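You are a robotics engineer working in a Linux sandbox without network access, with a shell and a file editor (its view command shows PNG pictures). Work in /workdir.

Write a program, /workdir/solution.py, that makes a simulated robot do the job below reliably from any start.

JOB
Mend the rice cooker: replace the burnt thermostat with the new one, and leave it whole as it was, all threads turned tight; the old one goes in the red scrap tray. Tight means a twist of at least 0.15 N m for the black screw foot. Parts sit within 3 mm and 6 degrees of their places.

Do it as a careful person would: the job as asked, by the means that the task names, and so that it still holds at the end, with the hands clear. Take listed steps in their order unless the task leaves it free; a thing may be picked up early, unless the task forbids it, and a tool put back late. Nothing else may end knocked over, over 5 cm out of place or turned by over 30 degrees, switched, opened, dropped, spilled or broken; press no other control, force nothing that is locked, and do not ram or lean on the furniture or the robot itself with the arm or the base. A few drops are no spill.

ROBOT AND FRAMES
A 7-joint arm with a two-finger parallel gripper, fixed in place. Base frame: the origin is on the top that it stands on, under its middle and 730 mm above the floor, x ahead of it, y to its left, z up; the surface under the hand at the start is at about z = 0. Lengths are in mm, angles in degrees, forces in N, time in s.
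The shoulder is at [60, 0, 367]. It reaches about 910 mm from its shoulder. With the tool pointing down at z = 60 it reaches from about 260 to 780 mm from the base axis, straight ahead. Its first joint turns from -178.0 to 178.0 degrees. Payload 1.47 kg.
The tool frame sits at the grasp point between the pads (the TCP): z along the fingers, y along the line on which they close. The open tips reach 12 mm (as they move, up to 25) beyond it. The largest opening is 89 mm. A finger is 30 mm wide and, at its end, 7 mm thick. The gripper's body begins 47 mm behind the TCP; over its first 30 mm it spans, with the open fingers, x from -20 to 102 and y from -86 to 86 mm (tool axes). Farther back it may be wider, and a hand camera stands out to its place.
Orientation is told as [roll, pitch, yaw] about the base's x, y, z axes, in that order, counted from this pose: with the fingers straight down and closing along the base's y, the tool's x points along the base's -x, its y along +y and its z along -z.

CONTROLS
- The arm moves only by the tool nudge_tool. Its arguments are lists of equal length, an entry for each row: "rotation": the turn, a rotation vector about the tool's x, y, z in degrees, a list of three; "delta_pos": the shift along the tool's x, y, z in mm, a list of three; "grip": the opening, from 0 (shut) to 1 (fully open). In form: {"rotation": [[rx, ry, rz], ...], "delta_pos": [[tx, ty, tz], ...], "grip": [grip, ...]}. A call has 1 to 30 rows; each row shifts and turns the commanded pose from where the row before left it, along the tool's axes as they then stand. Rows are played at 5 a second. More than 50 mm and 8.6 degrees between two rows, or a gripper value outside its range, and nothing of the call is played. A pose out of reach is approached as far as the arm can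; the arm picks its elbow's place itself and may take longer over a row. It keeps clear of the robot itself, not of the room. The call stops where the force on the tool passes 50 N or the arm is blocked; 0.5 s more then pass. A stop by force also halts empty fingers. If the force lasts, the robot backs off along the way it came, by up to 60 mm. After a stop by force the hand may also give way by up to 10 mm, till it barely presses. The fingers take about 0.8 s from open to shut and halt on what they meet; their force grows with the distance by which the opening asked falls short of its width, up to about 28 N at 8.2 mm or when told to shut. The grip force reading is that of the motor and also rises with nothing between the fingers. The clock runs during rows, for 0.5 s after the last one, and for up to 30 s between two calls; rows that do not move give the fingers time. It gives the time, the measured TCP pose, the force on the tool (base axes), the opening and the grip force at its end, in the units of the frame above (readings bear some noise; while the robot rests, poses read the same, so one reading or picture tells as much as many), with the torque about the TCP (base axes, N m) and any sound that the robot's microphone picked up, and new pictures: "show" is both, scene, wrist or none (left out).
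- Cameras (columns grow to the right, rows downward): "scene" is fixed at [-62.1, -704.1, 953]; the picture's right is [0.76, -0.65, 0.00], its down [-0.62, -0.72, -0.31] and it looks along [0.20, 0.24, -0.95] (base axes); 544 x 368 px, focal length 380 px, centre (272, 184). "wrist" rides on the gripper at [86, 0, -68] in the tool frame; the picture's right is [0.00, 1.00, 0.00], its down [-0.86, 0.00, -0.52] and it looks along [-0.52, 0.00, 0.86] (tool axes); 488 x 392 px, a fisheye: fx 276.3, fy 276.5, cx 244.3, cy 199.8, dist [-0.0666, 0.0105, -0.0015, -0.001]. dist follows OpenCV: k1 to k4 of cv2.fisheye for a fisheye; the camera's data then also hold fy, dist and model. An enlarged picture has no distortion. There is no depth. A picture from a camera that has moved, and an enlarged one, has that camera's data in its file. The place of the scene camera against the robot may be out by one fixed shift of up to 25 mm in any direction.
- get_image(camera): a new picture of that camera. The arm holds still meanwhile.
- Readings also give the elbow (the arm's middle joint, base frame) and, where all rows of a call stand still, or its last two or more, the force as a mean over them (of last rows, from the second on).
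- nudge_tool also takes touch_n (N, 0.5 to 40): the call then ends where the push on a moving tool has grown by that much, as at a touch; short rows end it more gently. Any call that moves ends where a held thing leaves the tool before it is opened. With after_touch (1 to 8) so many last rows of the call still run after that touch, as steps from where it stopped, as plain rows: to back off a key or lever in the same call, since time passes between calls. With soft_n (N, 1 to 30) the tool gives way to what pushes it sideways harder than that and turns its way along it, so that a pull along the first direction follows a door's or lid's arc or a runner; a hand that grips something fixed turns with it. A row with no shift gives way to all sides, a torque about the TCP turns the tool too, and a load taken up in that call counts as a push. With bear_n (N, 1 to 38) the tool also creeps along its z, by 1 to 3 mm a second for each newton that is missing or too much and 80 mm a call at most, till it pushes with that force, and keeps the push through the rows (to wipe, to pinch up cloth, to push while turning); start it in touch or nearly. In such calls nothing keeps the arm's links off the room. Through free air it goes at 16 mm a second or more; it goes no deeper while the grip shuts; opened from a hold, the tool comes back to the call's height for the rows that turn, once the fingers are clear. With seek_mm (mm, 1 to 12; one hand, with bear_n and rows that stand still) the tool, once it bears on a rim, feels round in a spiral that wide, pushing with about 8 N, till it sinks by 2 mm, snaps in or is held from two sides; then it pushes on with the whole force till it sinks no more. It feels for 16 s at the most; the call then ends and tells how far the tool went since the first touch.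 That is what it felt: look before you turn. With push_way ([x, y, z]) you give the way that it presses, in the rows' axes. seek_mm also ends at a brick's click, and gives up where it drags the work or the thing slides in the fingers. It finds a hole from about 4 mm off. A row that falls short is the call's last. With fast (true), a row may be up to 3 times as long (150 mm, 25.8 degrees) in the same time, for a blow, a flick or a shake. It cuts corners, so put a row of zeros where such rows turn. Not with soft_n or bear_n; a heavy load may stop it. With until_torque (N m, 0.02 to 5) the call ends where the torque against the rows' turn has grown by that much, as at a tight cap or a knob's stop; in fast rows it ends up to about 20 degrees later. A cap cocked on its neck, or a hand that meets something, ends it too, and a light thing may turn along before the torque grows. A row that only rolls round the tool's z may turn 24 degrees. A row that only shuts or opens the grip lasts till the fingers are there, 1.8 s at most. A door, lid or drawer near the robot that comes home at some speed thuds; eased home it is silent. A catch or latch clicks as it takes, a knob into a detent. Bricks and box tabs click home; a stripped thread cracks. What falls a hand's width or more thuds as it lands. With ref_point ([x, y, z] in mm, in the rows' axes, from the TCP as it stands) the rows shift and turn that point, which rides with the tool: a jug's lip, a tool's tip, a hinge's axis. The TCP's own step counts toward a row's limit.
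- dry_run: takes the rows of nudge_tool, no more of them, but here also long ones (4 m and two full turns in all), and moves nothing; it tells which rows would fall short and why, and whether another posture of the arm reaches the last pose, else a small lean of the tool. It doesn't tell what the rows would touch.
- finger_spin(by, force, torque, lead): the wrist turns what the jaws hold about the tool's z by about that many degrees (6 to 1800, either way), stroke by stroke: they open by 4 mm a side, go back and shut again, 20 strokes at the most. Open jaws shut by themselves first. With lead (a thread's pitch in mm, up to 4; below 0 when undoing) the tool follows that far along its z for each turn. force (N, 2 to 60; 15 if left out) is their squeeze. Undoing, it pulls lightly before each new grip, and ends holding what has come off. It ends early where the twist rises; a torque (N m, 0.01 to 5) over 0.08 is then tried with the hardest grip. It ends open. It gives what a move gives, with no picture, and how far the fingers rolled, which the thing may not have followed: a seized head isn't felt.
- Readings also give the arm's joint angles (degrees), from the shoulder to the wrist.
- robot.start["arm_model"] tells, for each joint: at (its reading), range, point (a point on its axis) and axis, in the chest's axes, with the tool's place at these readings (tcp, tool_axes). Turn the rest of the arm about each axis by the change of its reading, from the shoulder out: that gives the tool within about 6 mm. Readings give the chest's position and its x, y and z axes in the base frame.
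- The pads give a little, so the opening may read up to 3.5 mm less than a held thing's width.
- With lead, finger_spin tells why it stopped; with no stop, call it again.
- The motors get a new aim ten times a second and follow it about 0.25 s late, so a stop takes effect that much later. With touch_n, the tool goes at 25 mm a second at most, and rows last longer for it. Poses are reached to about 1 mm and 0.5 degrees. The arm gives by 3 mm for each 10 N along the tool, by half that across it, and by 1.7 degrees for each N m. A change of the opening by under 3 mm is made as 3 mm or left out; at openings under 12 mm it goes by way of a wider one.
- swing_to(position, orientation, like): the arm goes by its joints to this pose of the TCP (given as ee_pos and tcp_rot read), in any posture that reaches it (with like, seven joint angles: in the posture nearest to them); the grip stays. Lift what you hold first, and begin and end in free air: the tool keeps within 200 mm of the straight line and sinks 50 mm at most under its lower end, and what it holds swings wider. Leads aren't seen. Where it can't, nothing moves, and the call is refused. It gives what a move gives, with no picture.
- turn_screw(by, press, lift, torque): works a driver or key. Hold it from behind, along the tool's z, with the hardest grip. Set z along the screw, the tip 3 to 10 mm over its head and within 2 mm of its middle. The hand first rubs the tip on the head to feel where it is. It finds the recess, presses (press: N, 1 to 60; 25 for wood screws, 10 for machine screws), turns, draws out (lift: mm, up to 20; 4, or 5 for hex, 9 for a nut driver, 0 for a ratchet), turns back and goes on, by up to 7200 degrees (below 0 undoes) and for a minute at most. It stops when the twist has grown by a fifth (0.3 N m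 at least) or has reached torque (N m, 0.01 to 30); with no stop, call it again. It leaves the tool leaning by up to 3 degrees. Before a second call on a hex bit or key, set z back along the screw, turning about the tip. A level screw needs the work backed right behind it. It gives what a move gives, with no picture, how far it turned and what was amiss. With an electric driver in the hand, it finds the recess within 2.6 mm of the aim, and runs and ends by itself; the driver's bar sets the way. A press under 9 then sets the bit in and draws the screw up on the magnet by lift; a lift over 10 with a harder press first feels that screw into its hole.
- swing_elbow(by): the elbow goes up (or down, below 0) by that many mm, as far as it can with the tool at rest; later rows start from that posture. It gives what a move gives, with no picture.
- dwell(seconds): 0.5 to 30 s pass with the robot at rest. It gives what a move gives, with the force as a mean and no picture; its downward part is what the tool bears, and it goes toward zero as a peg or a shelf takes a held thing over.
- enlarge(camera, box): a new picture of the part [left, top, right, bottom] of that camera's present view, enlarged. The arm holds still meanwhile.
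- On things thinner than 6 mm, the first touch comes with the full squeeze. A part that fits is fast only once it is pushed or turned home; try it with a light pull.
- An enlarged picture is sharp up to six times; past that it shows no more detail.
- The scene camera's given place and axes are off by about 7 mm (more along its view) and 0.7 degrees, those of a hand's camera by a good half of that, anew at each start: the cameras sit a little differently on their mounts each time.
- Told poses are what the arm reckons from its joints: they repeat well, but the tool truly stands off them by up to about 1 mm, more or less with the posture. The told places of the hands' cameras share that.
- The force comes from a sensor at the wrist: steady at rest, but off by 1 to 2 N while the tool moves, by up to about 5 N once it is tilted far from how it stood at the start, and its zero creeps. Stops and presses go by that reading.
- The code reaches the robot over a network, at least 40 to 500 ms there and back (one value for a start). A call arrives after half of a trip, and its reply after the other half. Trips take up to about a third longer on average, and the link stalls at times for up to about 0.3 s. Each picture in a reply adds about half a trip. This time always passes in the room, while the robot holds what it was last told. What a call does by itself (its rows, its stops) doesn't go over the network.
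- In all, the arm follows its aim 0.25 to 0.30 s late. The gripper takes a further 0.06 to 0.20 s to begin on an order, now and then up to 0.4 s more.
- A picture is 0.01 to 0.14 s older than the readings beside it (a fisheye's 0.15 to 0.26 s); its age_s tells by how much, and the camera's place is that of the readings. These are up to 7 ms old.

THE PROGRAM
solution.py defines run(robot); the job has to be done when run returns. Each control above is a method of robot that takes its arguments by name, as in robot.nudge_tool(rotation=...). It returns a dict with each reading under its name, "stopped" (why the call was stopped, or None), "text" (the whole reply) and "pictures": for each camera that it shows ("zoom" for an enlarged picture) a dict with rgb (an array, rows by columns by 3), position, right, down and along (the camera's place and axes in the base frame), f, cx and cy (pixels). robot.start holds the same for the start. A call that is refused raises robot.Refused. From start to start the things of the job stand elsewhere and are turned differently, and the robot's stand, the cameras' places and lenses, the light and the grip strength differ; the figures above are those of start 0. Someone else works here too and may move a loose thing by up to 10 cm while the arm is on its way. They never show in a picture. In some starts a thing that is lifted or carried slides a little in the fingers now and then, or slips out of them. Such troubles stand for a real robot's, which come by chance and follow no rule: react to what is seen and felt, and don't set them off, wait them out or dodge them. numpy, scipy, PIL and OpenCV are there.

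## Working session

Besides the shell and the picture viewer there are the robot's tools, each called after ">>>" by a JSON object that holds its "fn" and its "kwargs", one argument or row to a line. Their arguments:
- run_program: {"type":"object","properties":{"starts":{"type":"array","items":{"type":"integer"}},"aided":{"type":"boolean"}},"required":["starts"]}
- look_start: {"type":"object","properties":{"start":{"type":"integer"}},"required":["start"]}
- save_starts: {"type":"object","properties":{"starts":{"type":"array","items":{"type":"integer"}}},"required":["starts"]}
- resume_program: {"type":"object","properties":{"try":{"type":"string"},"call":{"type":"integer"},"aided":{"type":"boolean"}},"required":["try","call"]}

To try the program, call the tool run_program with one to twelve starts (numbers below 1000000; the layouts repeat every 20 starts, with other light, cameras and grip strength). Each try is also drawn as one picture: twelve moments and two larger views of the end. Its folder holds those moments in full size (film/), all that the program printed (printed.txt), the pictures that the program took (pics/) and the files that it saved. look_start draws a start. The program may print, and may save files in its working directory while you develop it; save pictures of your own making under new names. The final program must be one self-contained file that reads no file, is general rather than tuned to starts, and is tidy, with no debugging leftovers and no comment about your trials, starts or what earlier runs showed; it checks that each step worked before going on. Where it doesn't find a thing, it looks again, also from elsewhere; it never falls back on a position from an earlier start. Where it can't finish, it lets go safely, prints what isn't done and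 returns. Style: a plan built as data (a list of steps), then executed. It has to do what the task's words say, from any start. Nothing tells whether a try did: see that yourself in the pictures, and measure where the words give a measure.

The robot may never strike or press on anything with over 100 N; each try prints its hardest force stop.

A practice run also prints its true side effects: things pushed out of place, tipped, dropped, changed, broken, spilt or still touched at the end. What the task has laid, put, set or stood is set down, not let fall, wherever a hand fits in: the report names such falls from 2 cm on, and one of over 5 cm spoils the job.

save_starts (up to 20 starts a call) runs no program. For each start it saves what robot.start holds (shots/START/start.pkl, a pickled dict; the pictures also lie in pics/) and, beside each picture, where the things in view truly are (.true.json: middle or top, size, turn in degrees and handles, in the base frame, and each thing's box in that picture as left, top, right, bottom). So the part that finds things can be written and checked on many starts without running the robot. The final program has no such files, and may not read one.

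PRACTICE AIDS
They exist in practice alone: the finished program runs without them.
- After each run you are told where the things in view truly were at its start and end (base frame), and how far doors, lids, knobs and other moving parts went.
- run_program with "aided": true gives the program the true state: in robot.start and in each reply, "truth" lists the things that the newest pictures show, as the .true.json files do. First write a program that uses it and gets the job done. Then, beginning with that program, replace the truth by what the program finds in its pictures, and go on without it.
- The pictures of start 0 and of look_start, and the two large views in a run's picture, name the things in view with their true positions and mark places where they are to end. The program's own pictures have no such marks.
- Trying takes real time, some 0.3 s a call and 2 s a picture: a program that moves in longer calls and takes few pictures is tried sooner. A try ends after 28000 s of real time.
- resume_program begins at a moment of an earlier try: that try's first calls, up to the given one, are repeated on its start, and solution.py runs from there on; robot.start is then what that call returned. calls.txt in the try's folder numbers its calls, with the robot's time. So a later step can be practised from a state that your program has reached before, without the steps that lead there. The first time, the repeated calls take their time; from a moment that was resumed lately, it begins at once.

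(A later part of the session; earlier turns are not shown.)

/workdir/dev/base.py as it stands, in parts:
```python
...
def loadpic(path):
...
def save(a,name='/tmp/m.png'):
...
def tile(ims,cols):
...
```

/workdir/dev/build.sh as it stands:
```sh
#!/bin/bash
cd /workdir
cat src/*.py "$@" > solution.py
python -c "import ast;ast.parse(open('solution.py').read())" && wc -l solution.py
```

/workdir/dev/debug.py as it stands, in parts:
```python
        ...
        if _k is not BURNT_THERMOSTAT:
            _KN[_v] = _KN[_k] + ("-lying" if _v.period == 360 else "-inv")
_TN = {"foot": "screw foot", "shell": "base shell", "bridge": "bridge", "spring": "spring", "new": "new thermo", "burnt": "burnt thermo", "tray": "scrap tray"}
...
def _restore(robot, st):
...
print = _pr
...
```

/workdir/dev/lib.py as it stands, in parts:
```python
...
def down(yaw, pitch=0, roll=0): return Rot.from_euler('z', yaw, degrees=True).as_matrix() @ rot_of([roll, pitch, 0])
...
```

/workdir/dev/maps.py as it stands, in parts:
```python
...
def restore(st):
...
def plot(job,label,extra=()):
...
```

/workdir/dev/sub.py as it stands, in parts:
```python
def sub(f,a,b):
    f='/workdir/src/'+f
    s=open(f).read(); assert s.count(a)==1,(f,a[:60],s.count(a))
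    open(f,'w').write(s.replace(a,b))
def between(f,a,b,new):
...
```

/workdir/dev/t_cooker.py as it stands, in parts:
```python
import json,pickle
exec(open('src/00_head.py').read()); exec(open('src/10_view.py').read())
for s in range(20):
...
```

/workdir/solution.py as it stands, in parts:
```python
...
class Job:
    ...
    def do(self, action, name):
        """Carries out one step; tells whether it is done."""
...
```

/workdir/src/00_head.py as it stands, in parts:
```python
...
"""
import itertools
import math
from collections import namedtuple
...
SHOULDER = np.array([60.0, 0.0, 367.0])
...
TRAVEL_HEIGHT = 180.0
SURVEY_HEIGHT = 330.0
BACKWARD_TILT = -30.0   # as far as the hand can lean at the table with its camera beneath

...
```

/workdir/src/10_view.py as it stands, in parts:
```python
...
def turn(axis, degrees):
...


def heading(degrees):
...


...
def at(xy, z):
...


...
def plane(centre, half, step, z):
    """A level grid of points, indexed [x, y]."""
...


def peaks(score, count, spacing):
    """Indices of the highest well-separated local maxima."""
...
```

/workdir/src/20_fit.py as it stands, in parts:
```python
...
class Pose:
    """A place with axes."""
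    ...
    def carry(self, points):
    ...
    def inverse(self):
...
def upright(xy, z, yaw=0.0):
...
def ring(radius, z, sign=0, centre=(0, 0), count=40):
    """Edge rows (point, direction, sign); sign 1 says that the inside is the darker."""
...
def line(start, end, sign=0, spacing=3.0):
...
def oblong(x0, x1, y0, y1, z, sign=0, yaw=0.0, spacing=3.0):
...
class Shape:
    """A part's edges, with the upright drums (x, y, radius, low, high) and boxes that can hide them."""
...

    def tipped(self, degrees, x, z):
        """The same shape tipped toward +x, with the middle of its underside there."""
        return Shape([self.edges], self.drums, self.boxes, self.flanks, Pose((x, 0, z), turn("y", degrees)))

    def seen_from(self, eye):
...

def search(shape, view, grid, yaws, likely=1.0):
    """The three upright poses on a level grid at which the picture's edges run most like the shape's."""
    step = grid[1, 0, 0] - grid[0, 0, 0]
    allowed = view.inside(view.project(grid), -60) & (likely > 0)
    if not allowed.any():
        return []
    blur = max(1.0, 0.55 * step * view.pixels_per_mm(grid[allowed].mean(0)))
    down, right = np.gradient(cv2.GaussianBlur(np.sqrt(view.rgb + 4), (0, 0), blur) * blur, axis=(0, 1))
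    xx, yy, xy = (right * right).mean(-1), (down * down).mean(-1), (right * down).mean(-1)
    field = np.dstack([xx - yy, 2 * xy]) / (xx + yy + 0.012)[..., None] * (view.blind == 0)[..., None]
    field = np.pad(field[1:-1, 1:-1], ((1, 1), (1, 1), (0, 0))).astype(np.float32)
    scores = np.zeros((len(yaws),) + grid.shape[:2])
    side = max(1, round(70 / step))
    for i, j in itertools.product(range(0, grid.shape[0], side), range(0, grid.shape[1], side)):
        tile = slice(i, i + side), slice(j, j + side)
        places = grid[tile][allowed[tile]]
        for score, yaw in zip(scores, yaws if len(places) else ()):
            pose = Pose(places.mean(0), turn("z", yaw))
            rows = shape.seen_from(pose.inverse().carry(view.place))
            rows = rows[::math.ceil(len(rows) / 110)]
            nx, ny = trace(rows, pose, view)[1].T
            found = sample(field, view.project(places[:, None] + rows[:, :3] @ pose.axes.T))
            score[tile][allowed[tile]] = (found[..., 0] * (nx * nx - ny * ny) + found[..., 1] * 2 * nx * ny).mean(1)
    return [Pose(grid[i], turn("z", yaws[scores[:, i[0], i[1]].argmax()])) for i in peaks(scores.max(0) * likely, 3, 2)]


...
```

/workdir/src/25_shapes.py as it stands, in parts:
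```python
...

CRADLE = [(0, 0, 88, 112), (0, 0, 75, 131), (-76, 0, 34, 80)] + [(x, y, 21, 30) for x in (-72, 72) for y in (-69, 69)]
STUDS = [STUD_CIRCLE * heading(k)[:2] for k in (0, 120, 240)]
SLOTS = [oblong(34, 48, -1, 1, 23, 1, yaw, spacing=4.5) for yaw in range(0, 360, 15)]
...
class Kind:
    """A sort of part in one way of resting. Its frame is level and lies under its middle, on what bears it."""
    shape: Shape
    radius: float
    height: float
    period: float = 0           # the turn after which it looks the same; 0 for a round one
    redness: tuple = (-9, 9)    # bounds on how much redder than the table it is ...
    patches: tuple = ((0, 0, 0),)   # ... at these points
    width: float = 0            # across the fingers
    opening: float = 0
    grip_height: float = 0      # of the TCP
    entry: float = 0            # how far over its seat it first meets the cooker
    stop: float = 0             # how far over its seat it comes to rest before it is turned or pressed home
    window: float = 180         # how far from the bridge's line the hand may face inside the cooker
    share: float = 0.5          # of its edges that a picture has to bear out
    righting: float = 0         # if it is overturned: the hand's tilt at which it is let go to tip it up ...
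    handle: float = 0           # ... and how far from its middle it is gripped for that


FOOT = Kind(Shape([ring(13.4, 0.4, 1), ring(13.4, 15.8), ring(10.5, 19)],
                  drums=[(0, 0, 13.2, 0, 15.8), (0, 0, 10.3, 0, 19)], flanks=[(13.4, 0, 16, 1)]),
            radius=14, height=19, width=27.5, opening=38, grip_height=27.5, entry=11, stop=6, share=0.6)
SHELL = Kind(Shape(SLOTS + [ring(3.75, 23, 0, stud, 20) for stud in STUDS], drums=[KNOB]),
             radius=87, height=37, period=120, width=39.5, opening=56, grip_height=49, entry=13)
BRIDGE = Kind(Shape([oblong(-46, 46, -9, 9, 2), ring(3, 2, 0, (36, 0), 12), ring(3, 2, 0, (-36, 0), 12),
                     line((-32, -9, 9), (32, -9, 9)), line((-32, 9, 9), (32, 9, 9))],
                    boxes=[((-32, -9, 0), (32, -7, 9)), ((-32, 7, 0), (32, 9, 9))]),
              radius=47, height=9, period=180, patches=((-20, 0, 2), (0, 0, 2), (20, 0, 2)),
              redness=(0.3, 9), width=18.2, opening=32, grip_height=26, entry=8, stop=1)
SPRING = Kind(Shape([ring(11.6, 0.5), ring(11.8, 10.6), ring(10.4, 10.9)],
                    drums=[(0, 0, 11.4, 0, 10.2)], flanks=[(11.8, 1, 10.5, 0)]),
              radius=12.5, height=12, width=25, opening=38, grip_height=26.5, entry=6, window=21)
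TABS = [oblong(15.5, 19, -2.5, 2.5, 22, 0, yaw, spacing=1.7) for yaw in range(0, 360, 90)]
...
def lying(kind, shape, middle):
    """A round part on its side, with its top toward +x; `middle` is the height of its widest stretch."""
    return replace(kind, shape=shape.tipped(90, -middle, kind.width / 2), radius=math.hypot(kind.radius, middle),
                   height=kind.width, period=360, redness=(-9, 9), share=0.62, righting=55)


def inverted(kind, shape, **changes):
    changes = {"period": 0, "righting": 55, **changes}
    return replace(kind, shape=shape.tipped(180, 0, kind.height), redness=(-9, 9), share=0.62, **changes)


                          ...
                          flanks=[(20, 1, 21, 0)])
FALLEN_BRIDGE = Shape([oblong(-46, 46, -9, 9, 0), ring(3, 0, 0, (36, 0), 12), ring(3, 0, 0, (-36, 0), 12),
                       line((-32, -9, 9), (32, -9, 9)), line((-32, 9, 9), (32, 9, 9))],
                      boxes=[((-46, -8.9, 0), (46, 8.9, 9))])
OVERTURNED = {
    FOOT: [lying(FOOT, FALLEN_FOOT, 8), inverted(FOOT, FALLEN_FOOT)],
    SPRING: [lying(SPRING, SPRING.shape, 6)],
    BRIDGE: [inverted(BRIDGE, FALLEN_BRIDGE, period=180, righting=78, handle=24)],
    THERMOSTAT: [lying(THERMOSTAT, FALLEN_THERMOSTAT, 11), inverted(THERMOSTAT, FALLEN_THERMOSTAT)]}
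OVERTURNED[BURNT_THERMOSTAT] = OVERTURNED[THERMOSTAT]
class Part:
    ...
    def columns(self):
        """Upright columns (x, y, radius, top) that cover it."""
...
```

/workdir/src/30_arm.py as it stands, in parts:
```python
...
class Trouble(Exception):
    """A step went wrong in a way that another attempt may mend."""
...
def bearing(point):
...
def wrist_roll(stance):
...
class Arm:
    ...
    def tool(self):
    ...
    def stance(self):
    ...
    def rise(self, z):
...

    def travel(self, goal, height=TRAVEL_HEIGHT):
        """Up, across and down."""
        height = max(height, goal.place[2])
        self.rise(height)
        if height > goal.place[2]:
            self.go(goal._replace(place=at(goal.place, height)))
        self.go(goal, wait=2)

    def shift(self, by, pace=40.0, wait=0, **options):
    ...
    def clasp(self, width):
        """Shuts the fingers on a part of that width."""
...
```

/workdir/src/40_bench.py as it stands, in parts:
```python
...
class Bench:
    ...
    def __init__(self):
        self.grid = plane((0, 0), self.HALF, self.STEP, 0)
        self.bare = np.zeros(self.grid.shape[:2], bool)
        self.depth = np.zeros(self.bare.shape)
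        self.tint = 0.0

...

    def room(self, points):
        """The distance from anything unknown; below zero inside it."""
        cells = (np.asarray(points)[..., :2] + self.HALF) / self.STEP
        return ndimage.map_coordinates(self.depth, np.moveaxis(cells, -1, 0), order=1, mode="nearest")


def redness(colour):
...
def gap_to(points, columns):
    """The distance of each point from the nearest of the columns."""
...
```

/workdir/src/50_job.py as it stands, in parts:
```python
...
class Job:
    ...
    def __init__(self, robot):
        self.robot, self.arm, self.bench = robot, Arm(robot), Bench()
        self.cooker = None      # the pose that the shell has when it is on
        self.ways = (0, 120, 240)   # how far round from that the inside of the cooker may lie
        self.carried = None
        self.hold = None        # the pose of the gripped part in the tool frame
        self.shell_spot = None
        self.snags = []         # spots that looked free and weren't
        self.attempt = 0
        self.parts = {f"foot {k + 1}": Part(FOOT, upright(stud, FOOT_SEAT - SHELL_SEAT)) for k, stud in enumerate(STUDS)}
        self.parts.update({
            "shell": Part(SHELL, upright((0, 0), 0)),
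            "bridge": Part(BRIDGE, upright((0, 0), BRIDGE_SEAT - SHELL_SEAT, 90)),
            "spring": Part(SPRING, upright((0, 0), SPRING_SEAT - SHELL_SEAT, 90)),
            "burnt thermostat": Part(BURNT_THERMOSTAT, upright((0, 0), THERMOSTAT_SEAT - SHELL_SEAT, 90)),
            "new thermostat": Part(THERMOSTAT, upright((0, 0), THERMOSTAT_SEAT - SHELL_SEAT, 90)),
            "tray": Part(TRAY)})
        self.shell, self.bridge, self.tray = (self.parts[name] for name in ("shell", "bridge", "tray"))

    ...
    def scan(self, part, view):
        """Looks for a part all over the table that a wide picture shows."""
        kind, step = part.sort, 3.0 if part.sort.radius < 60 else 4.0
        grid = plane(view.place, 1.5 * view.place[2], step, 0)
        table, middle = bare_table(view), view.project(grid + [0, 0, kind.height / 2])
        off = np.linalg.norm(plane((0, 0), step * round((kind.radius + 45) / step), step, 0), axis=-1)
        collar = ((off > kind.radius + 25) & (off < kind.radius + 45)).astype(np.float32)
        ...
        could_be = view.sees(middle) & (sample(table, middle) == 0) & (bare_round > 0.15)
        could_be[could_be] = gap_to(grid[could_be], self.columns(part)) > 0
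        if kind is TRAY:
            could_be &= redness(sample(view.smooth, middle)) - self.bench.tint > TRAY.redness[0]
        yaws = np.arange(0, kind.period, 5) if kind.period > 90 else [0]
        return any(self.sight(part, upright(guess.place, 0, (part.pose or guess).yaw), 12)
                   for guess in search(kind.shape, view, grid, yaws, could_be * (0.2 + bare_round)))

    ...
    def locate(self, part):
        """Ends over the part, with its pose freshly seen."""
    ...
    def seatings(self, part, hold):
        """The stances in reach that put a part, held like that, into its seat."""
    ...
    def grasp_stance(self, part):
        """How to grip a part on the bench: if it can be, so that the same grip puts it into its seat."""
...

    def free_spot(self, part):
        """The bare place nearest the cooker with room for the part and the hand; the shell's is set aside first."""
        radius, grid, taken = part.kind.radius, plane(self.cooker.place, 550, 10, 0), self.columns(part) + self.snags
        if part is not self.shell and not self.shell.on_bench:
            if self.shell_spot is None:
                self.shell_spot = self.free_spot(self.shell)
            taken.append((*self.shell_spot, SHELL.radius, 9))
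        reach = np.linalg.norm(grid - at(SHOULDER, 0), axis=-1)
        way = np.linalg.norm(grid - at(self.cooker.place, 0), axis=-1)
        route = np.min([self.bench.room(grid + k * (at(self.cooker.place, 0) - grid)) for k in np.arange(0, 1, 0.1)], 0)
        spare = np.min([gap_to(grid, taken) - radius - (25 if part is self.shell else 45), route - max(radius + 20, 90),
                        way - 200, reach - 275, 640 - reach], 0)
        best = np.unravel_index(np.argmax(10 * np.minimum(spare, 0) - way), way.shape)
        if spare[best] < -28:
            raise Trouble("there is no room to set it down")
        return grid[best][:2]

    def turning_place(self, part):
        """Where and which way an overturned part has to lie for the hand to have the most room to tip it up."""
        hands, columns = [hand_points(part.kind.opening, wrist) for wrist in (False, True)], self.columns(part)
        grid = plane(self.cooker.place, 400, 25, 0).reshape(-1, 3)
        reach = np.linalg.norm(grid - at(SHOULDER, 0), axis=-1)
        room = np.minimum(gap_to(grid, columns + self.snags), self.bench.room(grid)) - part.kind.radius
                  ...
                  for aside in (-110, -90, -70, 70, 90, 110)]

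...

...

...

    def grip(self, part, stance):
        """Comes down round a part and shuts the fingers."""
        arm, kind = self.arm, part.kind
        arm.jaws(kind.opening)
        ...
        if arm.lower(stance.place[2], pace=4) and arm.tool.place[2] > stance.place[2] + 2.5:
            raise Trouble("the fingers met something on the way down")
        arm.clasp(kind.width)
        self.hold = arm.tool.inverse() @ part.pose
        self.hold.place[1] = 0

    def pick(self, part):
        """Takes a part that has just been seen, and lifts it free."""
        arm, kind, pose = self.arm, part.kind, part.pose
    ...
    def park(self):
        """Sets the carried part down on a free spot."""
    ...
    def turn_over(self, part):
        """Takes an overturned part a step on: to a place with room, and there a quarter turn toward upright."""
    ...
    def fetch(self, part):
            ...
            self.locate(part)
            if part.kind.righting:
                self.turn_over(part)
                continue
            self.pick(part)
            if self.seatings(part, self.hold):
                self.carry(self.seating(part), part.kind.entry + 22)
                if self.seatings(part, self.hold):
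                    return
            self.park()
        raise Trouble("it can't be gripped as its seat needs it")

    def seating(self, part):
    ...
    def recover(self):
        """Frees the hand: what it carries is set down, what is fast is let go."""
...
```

```bash
cd /workdir && cp -r src /tmp/src_v3 && cat dev/sub.py && cat > /tmp/e1.py <<'EOF'
exec(open('/workdir/dev/sub.py').read())
H,F,S,A,B,J=['/workdir/src/'+n for n in ('00_head.py','20_fit.py','25_shapes.py','30_arm.py','40_bench.py','50_job.py')]
sub(H,"import itertools\n","import contextlib\nimport itertools\n")
sub(H,"SURVEY_HEIGHT = 330.0\n","SWING_HEIGHT = 260.0\nSURVEY_HEIGHT = 330.0\n")
sub(A,'''    def travel(self, goal, height=TRAVEL_HEIGHT):
        """Up, across and down."""
        height = max(height, goal.place[2])
''','''    def square_up(self):
        """Wrist rolls make the elbow wander sideways; this brings it back over the arm's plane."""
        joints = self.now["joint angles"]
        if abs(joints[2]) > (70 if self.held else 45):
            self.rise(SWING_HEIGHT)
            like = [bearing(self.aim.place), 0, 0, joints[3], 0, joints[5], wrist_roll(self.stance)]
            with contextlib.suppress(self.robot.Refused):
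                self.now = self.robot.swing_to(position=self.now["ee_pos"], orientation=self.now["tcp_rot"], like=like)
                self.aim = self.tool

    def travel(self, goal, height=TRAVEL_HEIGHT):
        """Up, across and down."""
        height = max(height, goal.place[2])
        self.square_up()
''')
sub(S,'''CRADLE = [(0, 0, 88, 112), (0, 0, 75, 131), (-76, 0, 34, 80)] + [(x, y, 21, 30) for x in (-72, 72) for y in (-69, 69)]
''','''# Upright columns (x, y, radius, top) that cover the cooker, its clamps and their plate.
CRADLE = ([(0, 0, 88, 112), (0, 0, 75, 131), (-76, 0, 34, 80)]
          + [(x, y, 21, 30) for x in (-72, 72) for y in (-69, 69)]
          + [(x, y, 14, 6) for x in (-91, 91) for y in np.linspace(-82, 82, 9)]
          + [(x, y, 14, 6) for x in np.linspace(-68, 68, 7) for y in (-82, 82)])
''')
sub(F,'''    def tipped(self, degrees, x, z):
        """The same shape tipped toward +x, with the middle of its underside there."""
        return Shape([self.edges], self.drums, self.boxes, self.flanks, Pose((x, 0, z), turn("y", degrees)))
''','''    def tipped(self, axis, degrees, underside):
        """The same shape tipped about an axis, with the middle of its underside at that place."""
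        return Shape([self.edges], self.drums, self.boxes, self.flanks, Pose(underside, turn(axis, degrees)))
''')
sub(F,"def search(shape, view, grid, yaws, likely=1.0):","def search(shape, view, grid, yaws, likely=1.0, spacing=2):")
sub(F,"    return [Pose(grid[i], turn(\"z\", yaws[scores[:, i[0], i[1]].argmax()])) for i in peaks(scores.max(0) * likely, 3, 2)]",
"    found = peaks(scores.max(0) * likely, 3, spacing)\n    return [Pose(grid[i, j], turn(\"z\", yaws[scores[:, i, j].argmax()])) for i, j in found]")
sub(S,"shape.tipped(90, -middle, kind.width / 2), radius=math.hypot(kind.radius, middle),\n                   height=kind.width, period=360, redness=(-9, 9), share=0.62, righting=55)",
 "shape.tipped(\"y\", 90, (-middle, 0, kind.width / 2)), height=kind.width, period=360,\n                   radius=math.hypot(kind.radius, middle), redness=(-9, 9), righting=55)")
sub(S,"shape=shape.tipped(180, 0, kind.height), redness=(-9, 9), share=0.62, **changes)","shape=shape.tipped(\"y\", 180, (0, 0, kind.height)), redness=(-9, 9), **changes)")
sub(S,"entry=11, stop=6, share=0.6)","entry=11, stop=6, share=0.66)")
sub(S,"grip_height=49, entry=13)","grip_height=49, entry=13, share=0.6)")
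sub(S,"grip_height=26, entry=8, stop=1)","grip_height=26, entry=8, stop=1, share=0.62)")
sub(S,"entry=6, window=21)","entry=6, window=21, share=0.55)")
sub(S,'''    handle: float = 0           # ... and how far from its middle it is gripped for that
''','''    handle: float = 0           # ... and how far from its middle it is gripped for that
    nudge: float = 0            # if it stands on edge: how far a finger has to push it toward +y to fall upright
''')
between(S,"FALLEN_BRIDGE =","OVERTURNED = {",'''FALLEN_BRIDGE = Shape([oblong(-46, 46, -9, 9, 0), ring(3, 0, 0, (36, 0), 12), ring(3, 0, 0, (-36, 0), 12)]
                      + [line((-32, y, 9), (32, y, 9)) for y in (-9, 9)]
                      + [line((x, y, 2), (x, y, 9)) for x in (-32, 32) for y in (-9, 9)]
                      + [line((x, y, 2), (1.44 * x, y, 2)) for x in (-32, 32) for y in (-9, 9)],
                      boxes=[((-46, -8.9, 0), (46, 8.9, 2)), *BRIDGE.shape.boxes])
''')
sub(S,"    BRIDGE: [inverted(BRIDGE, FALLEN_BRIDGE, period=180, righting=78, handle=24)],\n",
'''    BRIDGE: [inverted(BRIDGE, FALLEN_BRIDGE, period=180, righting=78, handle=24),
             replace(BRIDGE, shape=FALLEN_BRIDGE.tipped("x", 90, (0, 4.5, 9)), height=18, period=360,
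                     redness=(-9, 9), width=9, grip_height=37, nudge=24)],
''')
# bench
sub(B,'''        self.depth = np.zeros(self.bare.shape)
''','''        self.depth, self.top = np.zeros(self.bare.shape), np.zeros(self.bare.shape)
''')
sub(B,'''
    def room(self, points):
        """The distance from anything unknown; below zero inside it."""
        cells = (np.asarray(points)[..., :2] + self.HALF) / self.STEP
        return ndimage.map_coordinates(self.depth, np.moveaxis(cells, -1, 0), order=1, mode="nearest")
''','''        self.top = ndimage.binary_fill_holes(bare).astype(float)

    def read(self, layer, points):
        cells = (np.asarray(points)[..., :2] + self.HALF) / self.STEP
        return ndimage.map_coordinates(layer, np.moveaxis(cells, -1, 0), order=1, mode="nearest")

    def room(self, points):
        """The distance from anything unknown; below zero inside it."""
        return self.read(self.depth, points)

    def on_top(self, points):
        """Which points are on bare table, or have it all round them."""
        return self.read(self.top, points) > 0.5
''')
sub(J,'''        could_be[could_be] = gap_to(grid[could_be], self.columns(part)) > 0
''','''        could_be[could_be] = gap_to(grid[could_be], self.columns(part)) > 0
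        likely = 0.2 + bare_round
        if part.pose is not None:
            could_be &= self.bench.on_top(grid)
            likely *= 1 + 0.5 * np.exp(-np.linalg.norm(grid - at(part.pose.place, 0), axis=-1) / 150)
''')
sub(J,"search(kind.shape, view, grid, yaws, could_be * (0.2 + bare_round)))","search(kind.shape, view, grid, yaws, could_be * likely, 4))")
sub(J,"        self.shell_spot = None\n","        self.kept = {}          # spots kept free for the large parts\n")
between(J,"    def free_spot(self, part):","    def turning_place",'''    def free_spot(self, part):
        """The bare place nearest the cooker with room for the part and the hand. The large parts choose first."""
        radius, grid, taken = part.kind.radius, plane(self.cooker.place, 550, 10, 0), self.columns(part) + self.snags
        for large in (self.shell, self.bridge):
            if large.sort.radius > part.sort.radius and not large.on_bench:
                if large not in self.kept:
                    self.kept[large] = self.free_spot(large)
                taken.append((*self.kept[large], large.sort.radius, 9))
        reach = np.linalg.norm(grid - at(SHOULDER, 0), axis=-1)
        way = np.linalg.norm(grid - at(self.cooker.place, 0), axis=-1)
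        route = np.min([self.bench.room(grid + k * (at(self.cooker.place, 0) - grid)) for k in np.arange(0, 1, 0.1)], 0)
        margins = [  # what there is, the least that will do, and what is ample
            (gap_to(grid, taken) - radius, 10, {SHELL: 25, BRIDGE: 30}.get(part.sort, 45)),
            (self.bench.room(grid), radius + 8, max(radius + 20, 90)),
            (route, 45, 90), (way, 160, 200), (reach, 245, 275), (-reach, -680, -640)]
        ease = np.min([(value - least) / (ample - least) for value, least, ample in margins], 0)
        best = np.unravel_index(np.argmax(400 * np.minimum(ease, 1) - way), way.shape)
        if ease[best] < 0:
            raise Trouble("there is no room to set it down")
        return grid[best][:2]

''')
sub(J,'''    def grip(self, part, stance):
        """Comes down round a part and shuts the fingers."""
''','''    def straddle(self, part, stance):
        """Comes down round a part with the fingers open."""
''')
sub(J,'''            raise Trouble("the fingers met something on the way down")
        arm.clasp(kind.width)
        self.hold = arm.tool.inverse() @ part.pose
''','''            raise Trouble("the fingers met something on the way down")

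    def grip(self, part, stance):
        self.straddle(part, stance)
        self.arm.clasp(part.kind.width)
        self.hold = self.arm.tool.inverse() @ part.pose
''')
sub(J,'''            if part.kind.righting:
                self.turn_over(part)
                continue
            self.pick(part)
            if self.seatings(part, self.hold):
                self.carry(self.seating(part), part.kind.entry + 22)
                if self.seatings(part, self.hold):
                    return
            self.park()
''','''            if part.kind.nudge:
                self.straddle(part, self.grasp_stance(part))
                self.arm.shift(part.kind.nudge * heading(part.pose.yaw + 90), pace=2, wait=2)
            elif part.kind.righting:
                self.turn_over(part)
            else:
                self.pick(part)
                if self.seatings(part, self.hold):
                    self.carry(self.seating(part), part.kind.entry + 22)
                    if self.seatings(part, self.hold):
                        return
                self.park()
''')
EOF
python /tmp/e1.py && sed -i 's/("-lying" if _v.period == 360 else "-inv")/("-side" if _v.nudge else "-lying" if _v.period == 360 else "-inv")/' dev/debug.py && cat > /tmp/t1.py <<'EOF'
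exec(open('/workdir/dev/maps.py').read().split('if __name__')[0])
ims=[]
for run in sorted(glob.glob('runs/019_*'))+sorted(glob.glob('runs/014_*')):
    try: S=pickle.load(open(f'{run}/states.pkl','rb'))
    except Exception: continue
    job=restore(S[0]); out=[]
    ways=S[-1]['ways']
    for n in ('foot 1','foot 2','foot 3','shell','bridge','spring'):
        p=job.parts[n]
        if n=='bridge': job.ways=ways
        try: p.pose=upright(job.free_spot(p),0)
        except Trouble as t: out.append(n)
    print(run,out, round(min(job.bench.room(np.array([job.parts[n].pose.place]))[0] for n in ('foot 1','foot 2','foot 3','bridge','spring'))))
    ims.append(plot(job,run[5:])[::1,::1])
save(tile(ims,4))
EOF
python /tmp/t1.py
```

```text
def sub(f,a,b):
    f='/workdir/src/'+f
    s=open(f).read(); assert s.count(a)==1,(f,a[:60],s.count(a))
    open(f,'w').write(s.replace(a,b))
def between(f,a,b,new):
    f='/workdir/src/'+f
    s=open(f).read(); assert s.count(a)==1,(f,a[:60],s.count(a))
    i=s.index(a); j=s.index(b,i)
    open(f,'w').write(s[:i]+new+s[j:])Traceback (most recent call last):
  File "/tmp/e1.py", line 3, in <module>
    sub(H,"import itertools\n","import contextlib\nimport itertools\n")
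    ~~~^^^^^^^^^^^^^^^^^^^^^^^^^^^^^^^^^^^^^^^^^^^^^^^^^^^^^^^^^^^^^^^^
  File "<string>", line 3, in sub
FileNotFoundError: [Errno 2] No such file or directory: '/workdir/src//workdir/src/00_head.py'
Traceback (most recent call last):
  File "/tmp/t1.py", line 17, in <module>
    save(tile(ims,6))
         ~~~~^^^^^^^
  File "<string>", line 11, in tile
ValueError: max() iterable argument is empty
```

View /tmp/m.png

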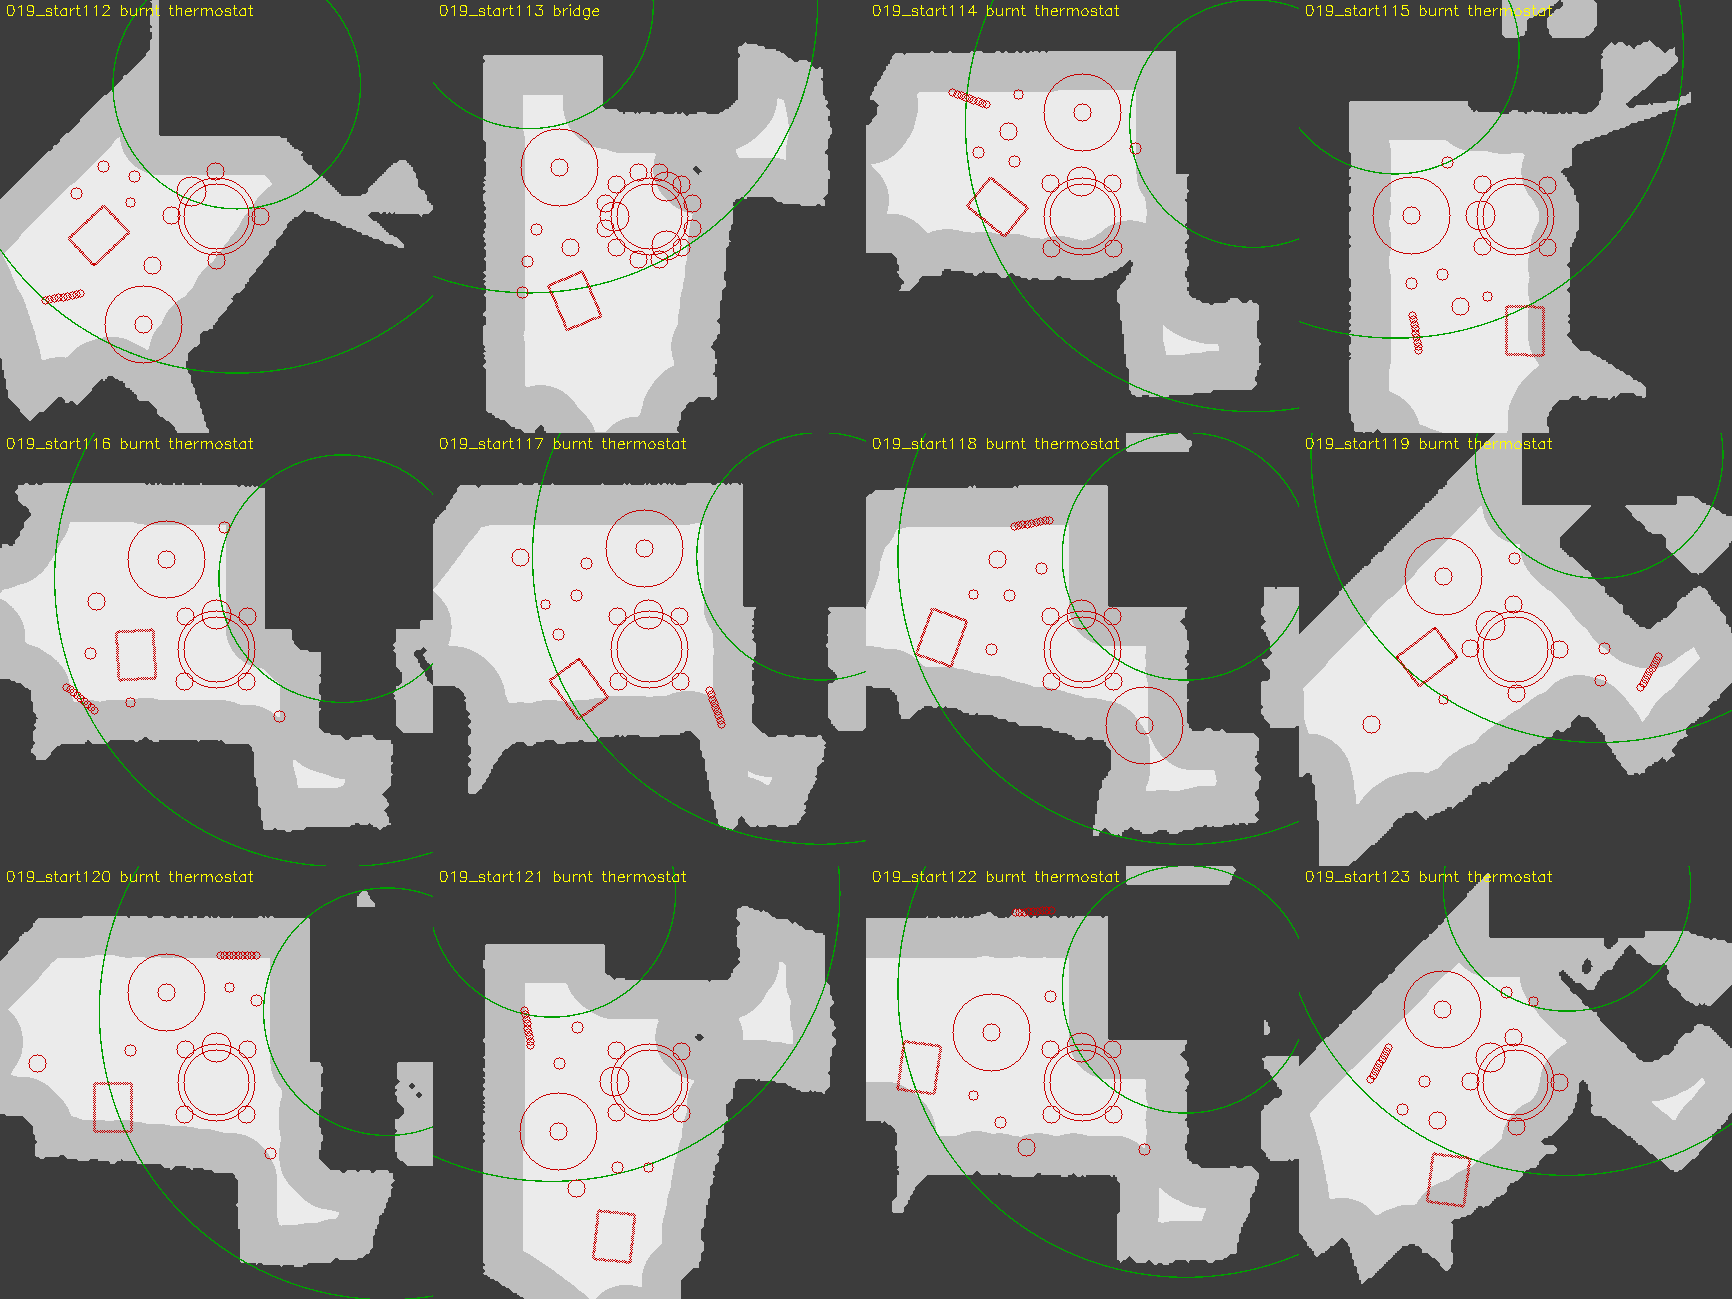

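```bash
cd /workdir && sed -i "s|\['/workdir/src/'+n for n in|[n for n in|" /tmp/e1.py && python /tmp/e1.py && sed -i 's/("-lying" if _v.period == 360 else "-inv")/("-side" if _v.nudge else "-lying" if _v.period == 360 else "-inv")/' dev/debug.py
cat > /tmp/t1.py <<'EOF'
exec(open('/workdir/dev/maps.py').read().split('if __name__')[0])
ims=[]
for run in sorted(glob.glob('runs/019_*'))+sorted(glob.glob('runs/014_*')):
    try: S=pickle.load(open(f'{run}/states.pkl','rb'))
    except Exception: continue
    job=restore(S[0]); out=[]
    ways=S[-1]['ways']
    for n in ('foot 1','foot 2','foot 3','shell','bridge','spring'):
        p=job.parts[n]
        if n=='bridge': job.ways=ways
        try: p.pose=upright(job.free_spot(p),0)
        except Trouble as t: out.append(n)
    print(run,out, round(min(job.bench.room(np.array([job.parts[n].pose.place]))[0] for n in ('foot 1','foot 2','foot 3','bridge','spring'))))
    ims.append(cv2.resize(plot(job,run[5:]),None,fx=.75,fy=.75,interpolation=cv2.INTER_AREA))
save(tile(ims,4))
EOF
python /tmp/t1.py
```

```text
runs/019_start112 [] 91
runs/019_start113 [] 77
runs/019_start114 [] 96
runs/019_start115 [] 75
runs/019_start116 [] 90
runs/019_start117 [] 80
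runs/019_start118 [] 80
runs/019_start119 [] 90
runs/019_start120 [] 94
runs/019_start121 [] 102
runs/019_start122 [] 89
runs/019_start123 [] 105
```

View /tmp/m.png

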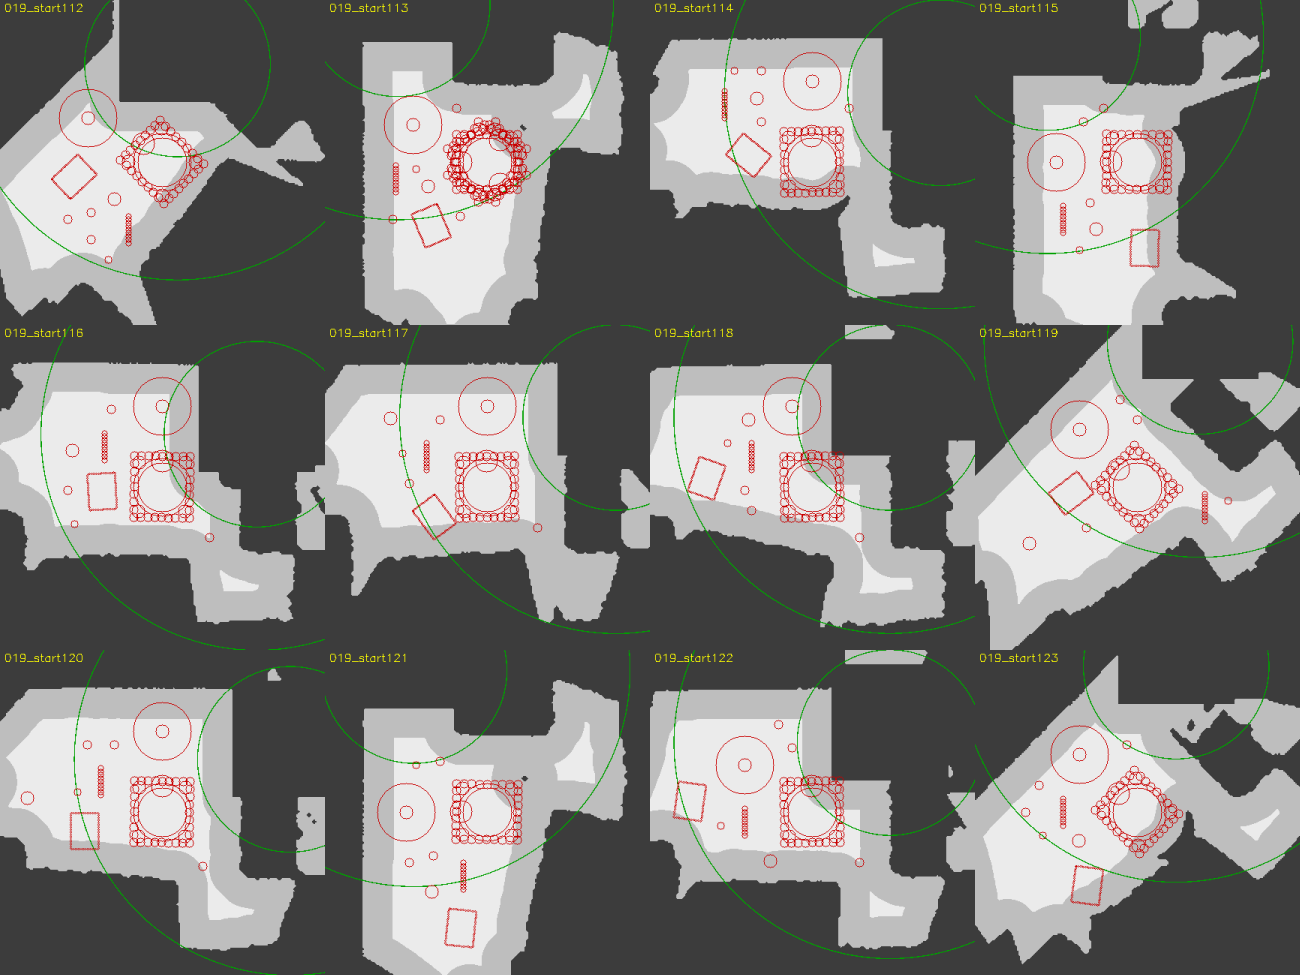

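```bash
cd /workdir && cat > dev/resume.py <<'EOF'
"""resume.py RUN STATE_INDEX BODY_FILE: builds solution.py with a restored job; BODY defines body(job, robot)."""
import sys,pickle,base64,zlib,subprocess
run,k,body=sys.argv[1],int(sys.argv[2]),sys.argv[3]
S=pickle.load(open(f'/workdir/runs/{run}/states.pkl','rb'))
print([(i,s['n'],s['step'][1]) for i,s in enumerate(S)])
blob=base64.b64encode(zlib.compress(pickle.dumps(S[k]))).decode()
open('/tmp/extra.py','w').write(f'''
import base64,zlib
_ST=_pk.loads(zlib.decompress(base64.b64decode("{blob}")))
{open(body).read()}
def run(robot):
    try:
        job=_restore(robot,_ST)
        body(job,job.robot)
    except Exception:
        print(_tb.format_exc()[-900:])
    _pk.dump(_FITS, open("fits.pkl", "wb"))
''')
subprocess.run(['/workdir/dev/build.sh','dev/debug.py','/tmp/extra.py'])
EOF
cat > /tmp/b1.py <<'EOF'
def body(job, robot):
    job.ways=(0,)
    job.bridge.pose=upright((378,-520),180,60)
    print(job.do("take_off","bridge"))
    print(job.do("clip_on","bridge"))
EOF
python dev/resume.py 019_start122 4 /tmp/b1.py; python - <<'EOF'
import pickle
S=pickle.load(open('/workdir/runs/019_start122/states.pkl','rb')); print([s['ways'] for s in S])
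EOF
```

```text
1736 solution.py
[(0, 23, 'foot 1'), (1, 86, 'foot 2'), (2, 159, 'foot 3'), (3, 227, 'shell'), (4, 246, 'bridge'), (5, 296, 'spring'), (6, 313, 'burnt thermostat'), (7, 337, 'new thermostat'), (8, 364, 'spring'), (9, 389, 'bridge')]
[(0, 120, 240), (0, 120, 240), (0, 120, 240), (0, 120, 240), (0, 120, 240), (0,), (0,), (0,), (0,), (0,)]
```

>>> {"fn": "resume_program", "kwargs": {
  "try": "019_start122",
  "call": 266,
  "aided": true
}}

```text
start 122: the program ran to its end; ended at 498 s after 52 calls; force stops 0; side effects: none; picture: runs/021_start122/film.png
truly, at the start (base frame, mm): new thermostat middle [411.0, -354.0, 14.0], turned -77.0 degrees; cream base shell middle [267.0, -230.0, 107.0], turned -90.0 degrees; black screw foot middle [327.0, -230.0, 121.0], turned -90.0 degrees; black screw foot middle [237.0, -282.0, 121.0], turned -90.0 degrees; black screw foot middle [237.0, -178.0, 121.0], turned -90.0 degrees; scrap tray top [231.0, -591.0, 4.0], turned -8.0 degrees; rice cooker leaflet middle [573.0, -369.0, 133.0], turned -92.0 degrees; large yellow transformer middle [413.0, 48.0, 27.0], turned 90.0 degrees; black round capacitor middle [359.0, 48.0, 22.0], turned -90.0 degrees; green round capacitor middle [251.0, 48.0, 25.0], turned 90.0 degrees; short white header middle [197.0, 48.0, 18.0], turned -90.0 degrees; large brown capacitor middle [305.0, 116.0, 32.0], turned 0.0 degrees; finned heat sink middle [415.0, 116.0, 28.0], turned -90.0 degrees; yellow block capacitor middle [359.0, 116.0, 22.0], turned 0.0 degrees; small teal transformer middle [251.0, 116.0, 22.0], turned -90.0 degrees
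truly, at the end (base frame, mm): new thermostat middle [411.0, -354.0, 14.0], turned -77.0 degrees; coil spring middle [267.0, -230.0, 92.0], turned -90.0 degrees; cream base shell middle [157.0, -432.0, 19.0], turned -121.0 degrees; metal bridge middle [267.0, -230.0, 103.0], turned 90.0 degrees; black screw foot middle [358.0, -412.0, 10.0], turned -5.0 degrees; black screw foot middle [416.0, -91.0, 10.0], turned -41.0 degrees; black screw foot middle [78.0, -300.0, 10.0], turned 2.0 degrees; burnt thermostat middle [267.0, -230.0, 78.0], turned -90.0 degrees; scrap tray top [231.0, -591.0, 4.0], turned -8.0 degrees; green round capacitor middle [251.0, 48.0, 25.0], turned 90.0 degrees; short white header middle [197.0, 48.0, 18.0], turned -90.0 degrees; rice cooker leaflet middle [573.0, -369.0, 133.0], turned -92.0 degrees; large yellow transformer middle [413.0, 48.0, 27.0], turned 90.0 degrees; large brown capacitor middle [305.0, 116.0, 32.0], turned 0.0 degrees; small teal transformer middle [251.0, 116.0, 22.0], turned -90.0 degrees; black round capacitor middle [197.0, 116.0, 22.0], turned 0.0 degrees
True
True
```

```bash
cd /workdir && grep -vE "^   #" runs/021_start122/log.txt | cut -c1-170; ls runs/021_start122/pics | tr '\n' ' '
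```

```text
 > take_off ['bridge']
  COOKER [266.75 -230.24 89.00] yaw 0.6 lean 0.0 shares [0.08, 0.93]
  SEE in_cooker bridge #5 share 0.45 red 0.06 NO [267.08 -229.80 109.63] yaw 91.4 lean 2.1 TRUE [367.0, -514.0, 9.0] z0 0.0 yaw -116.0 tilt 90
 > hunt ['bridge']
  SEE sight bridge-side #9 share 0.92 red 0.59 ok [366.56 -514.03 0.00] yaw -115.1 lean 0.0 TRUE [367.0, -514.0, 9.0] z0 0.0 yaw -116.0 tilt 90
      alts bridge 0.42 bridge-inv 0.30 bridge-side 0.92
!! True
 > clip_on ['bridge']
  SEE sight bridge-side #13 share 0.91 red 0.63 ok [366.31 -514.68 0.00] yaw -115.0 lean 0.0 TRUE [367.0, -514.0, 9.0] z0 0.0 yaw -116.0 tilt 90
      alts bridge 0.30 bridge-inv 0.29 bridge-side 0.91
  SEE sight bridge #22 share 0.80 red 0.67 ok [378.60 -519.70 0.00] yaw -115.0 lean 0.0 TRUE [379.0, -520.0, 5.0] z0 0.0 yaw -116.0 tilt 0
      alts bridge 0.80 bridge-inv 0.77 bridge-side 0.69
  SEE sight bridge #27 share 0.82 red 0.64 ok [378.63 -519.85 0.00] yaw -115.0 lean 0.0 TRUE [379.0, -520.0, 5.0] z0 0.0 yaw -116.0 tilt 0
      alts bridge 0.82 bridge-inv 0.74 bridge-side 0.54
 > pick ['bridge']
  HOLD bridge #35 share 0.72 hold [0.74 -0.08 28.69] change [0.40 -0.08 0.80] rot [-0.1 -0.1 -0.3] world [266.57 -229.31 128.01] yaw 90.8 lean 0.4 TRUE [267.0, -230.0, 13
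 > insert ['bridge']
  COOKER [266.95 -230.14 89.00] yaw 0.5 lean 0.0 shares [0.08, 0.85]
 > release []
  COOKER [267.04 -230.05 89.00] yaw 0.6 lean 0.0 shares [0.09, 0.93]
  SEE in_cooker bridge #52 share 0.82 red 0.55 ok [267.04 -230.11 98.68] yaw 90.6 lean 0.2 TRUE [267.0, -230.0, 103.0] z0 99.0 yaw 90.0 tilt 0
  SEATED True [-0.07 -0.00 -0.32] yaw -0.0 lean 0.2
!! True
309_wrist.json 309_wrist.png 312_zoom.json 312_zoom.png 313_zoom.json 313_zoom.png 316_wrist.json 316_wrist.png 317_zoom.json 317_zoom.png 322_zoom.json 322_zoom.png 331_zoom.json 331_zoom.png 336_zoom.json 336_zoom.png 345_zoom.json 345_zoom.png 346_zoom.json 346_zoom.png 362_zoom.json 362_zoom.png 363_zoom.json 363_zoom.png 
```

```bash
cd /workdir && cat > /tmp/t2.py <<'EOF'
exec(open('/workdir/dev/base.py').read())
ims=[]
for n in (322,331,336,363):
    ims.append(cv2.resize(loadpic(f'runs/021_start122/pics/{n}_zoom.png')['rgb'],(440,440)))
save(tile(ims,4))
EOF
python /tmp/t2.py; cat dev/pic.py | head -30
```

```text
import glob,re,sys,os
def picmap(run):
    d=f'/workdir/runs/{run}'
    fs=sorted(glob.glob(d+'/pics/*.png'),key=lambda f:int(os.path.basename(f).split('_')[0]))
    fs=[f for f in fs if not os.path.basename(f).startswith('000_')]
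    ns=[int(m.group(1)) for m in re.finditer(r'#(\d+) (enlarge|get_image)',open(d+'/log.txt').read())]
    assert len(fs)==len(ns),(len(fs),len(ns))
    return dict(zip(ns,fs))
if __name__=='__main__':
    m=picmap(sys.argv[1]); print(' '.join(m[int(n)] for n in sys.argv[2:]))
```

View /tmp/m.png

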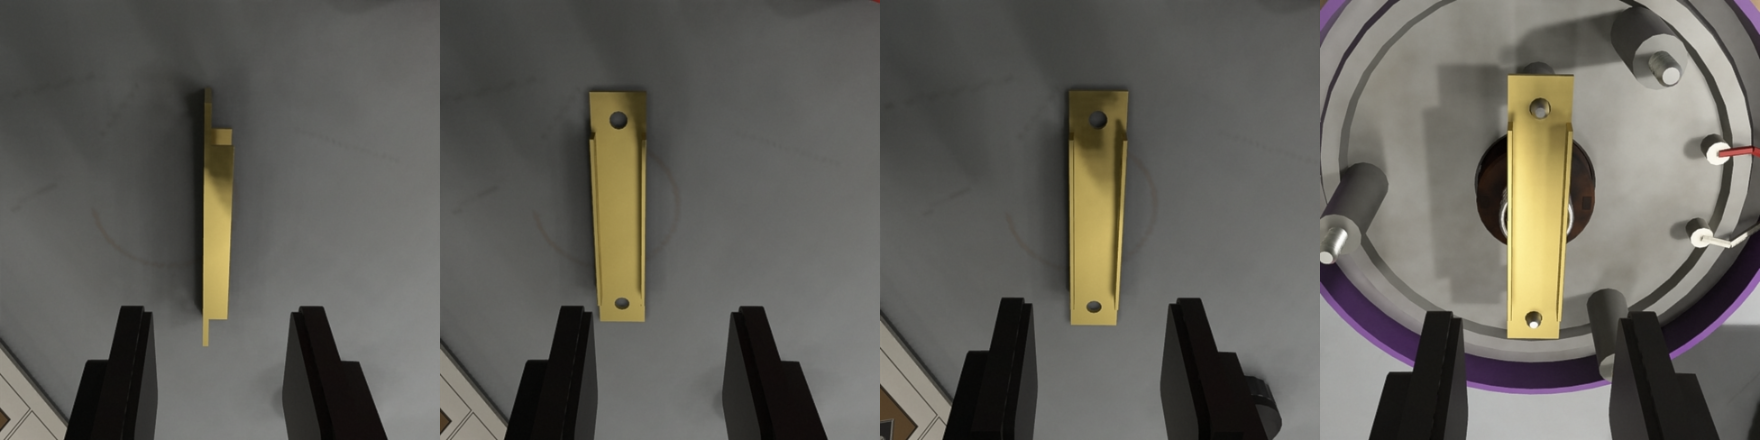

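```bash
cd /workdir && python - <<'EOF'
exec(open('/workdir/dev/sub.py').read())
sub('25_shapes.py','''BRIDGE = Kind(Shape([oblong(-46, 46, -9, 9, 2), ring(3, 2, 0, (36, 0), 12), ring(3, 2, 0, (-36, 0), 12),
                     line((-32, -9, 9), (32, -9, 9)), line((-32, 9, 9), (32, 9, 9))],
''','''BRIDGE = Kind(Shape([oblong(-46, 46, -9, 9, 2), ring(3, 2, 0, (36, 0), 12), ring(3, 2, 0, (-36, 0), 12)]
                    + [line((-32, y, 9), (32, y, 9)) for y in (-9, -7, 7, 9)],
''')
EOF
cat > dev/b_over.py <<'EOF'
def tip(job, name, flip=False):
    part = job.parts[name]
    for _ in range(4):
        job.locate(part)
        kind = part.kind
        if not kind.righting:
            part.kind = replace(kind, righting=78, handle=24) if kind is BRIDGE else replace(kind, righting=55, period=0)
            _KN[part.kind] = _KN[kind]
        elif flip:
            part.pose = part.pose @ upright((0, 0), 0, 180)
        job.turn_over(part)
        part.kind = kind
        if job.arm.stance.tilt > 30:
            return
def right(job, name):
    part = job.parts[name]
    for _ in range(8):
        job.locate(part)
        print(name, "seen as", _KN[part.kind])
        if part.kind.nudge:
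            job.straddle(part, job.grasp_stance(part))
            job.arm.shift(part.kind.nudge * heading(part.pose.yaw + 90), pace=2, wait=2)
        elif part.kind.righting:
            job.turn_over(part)
        else:
            return
def attempt(job, f, *a):
    try:
        f(job, *a)
    except Trouble as t:
        print("TROUBLE", f.__name__, a, t); job.recover()
def body(job, robot):
    job.ways=(0,)
    job.bridge.pose=upright((378,-520),180,60)
    job.do("take_off","bridge")
    attempt(job, right, "bridge")
    for name, n in (("foot 1", 2), ("bridge", 1), ("new thermostat", 2)):
        for k in range(n):
            attempt(job, tip, name, k > 0)
        attempt(job, right, name)
    job.do("take_off","spring")
    attempt(job, tip, "spring"); attempt(job, right, "spring")
EOF
python dev/resume.py 019_start122 4 dev/b_over.py >/dev/null
```

```text
(no output)
```

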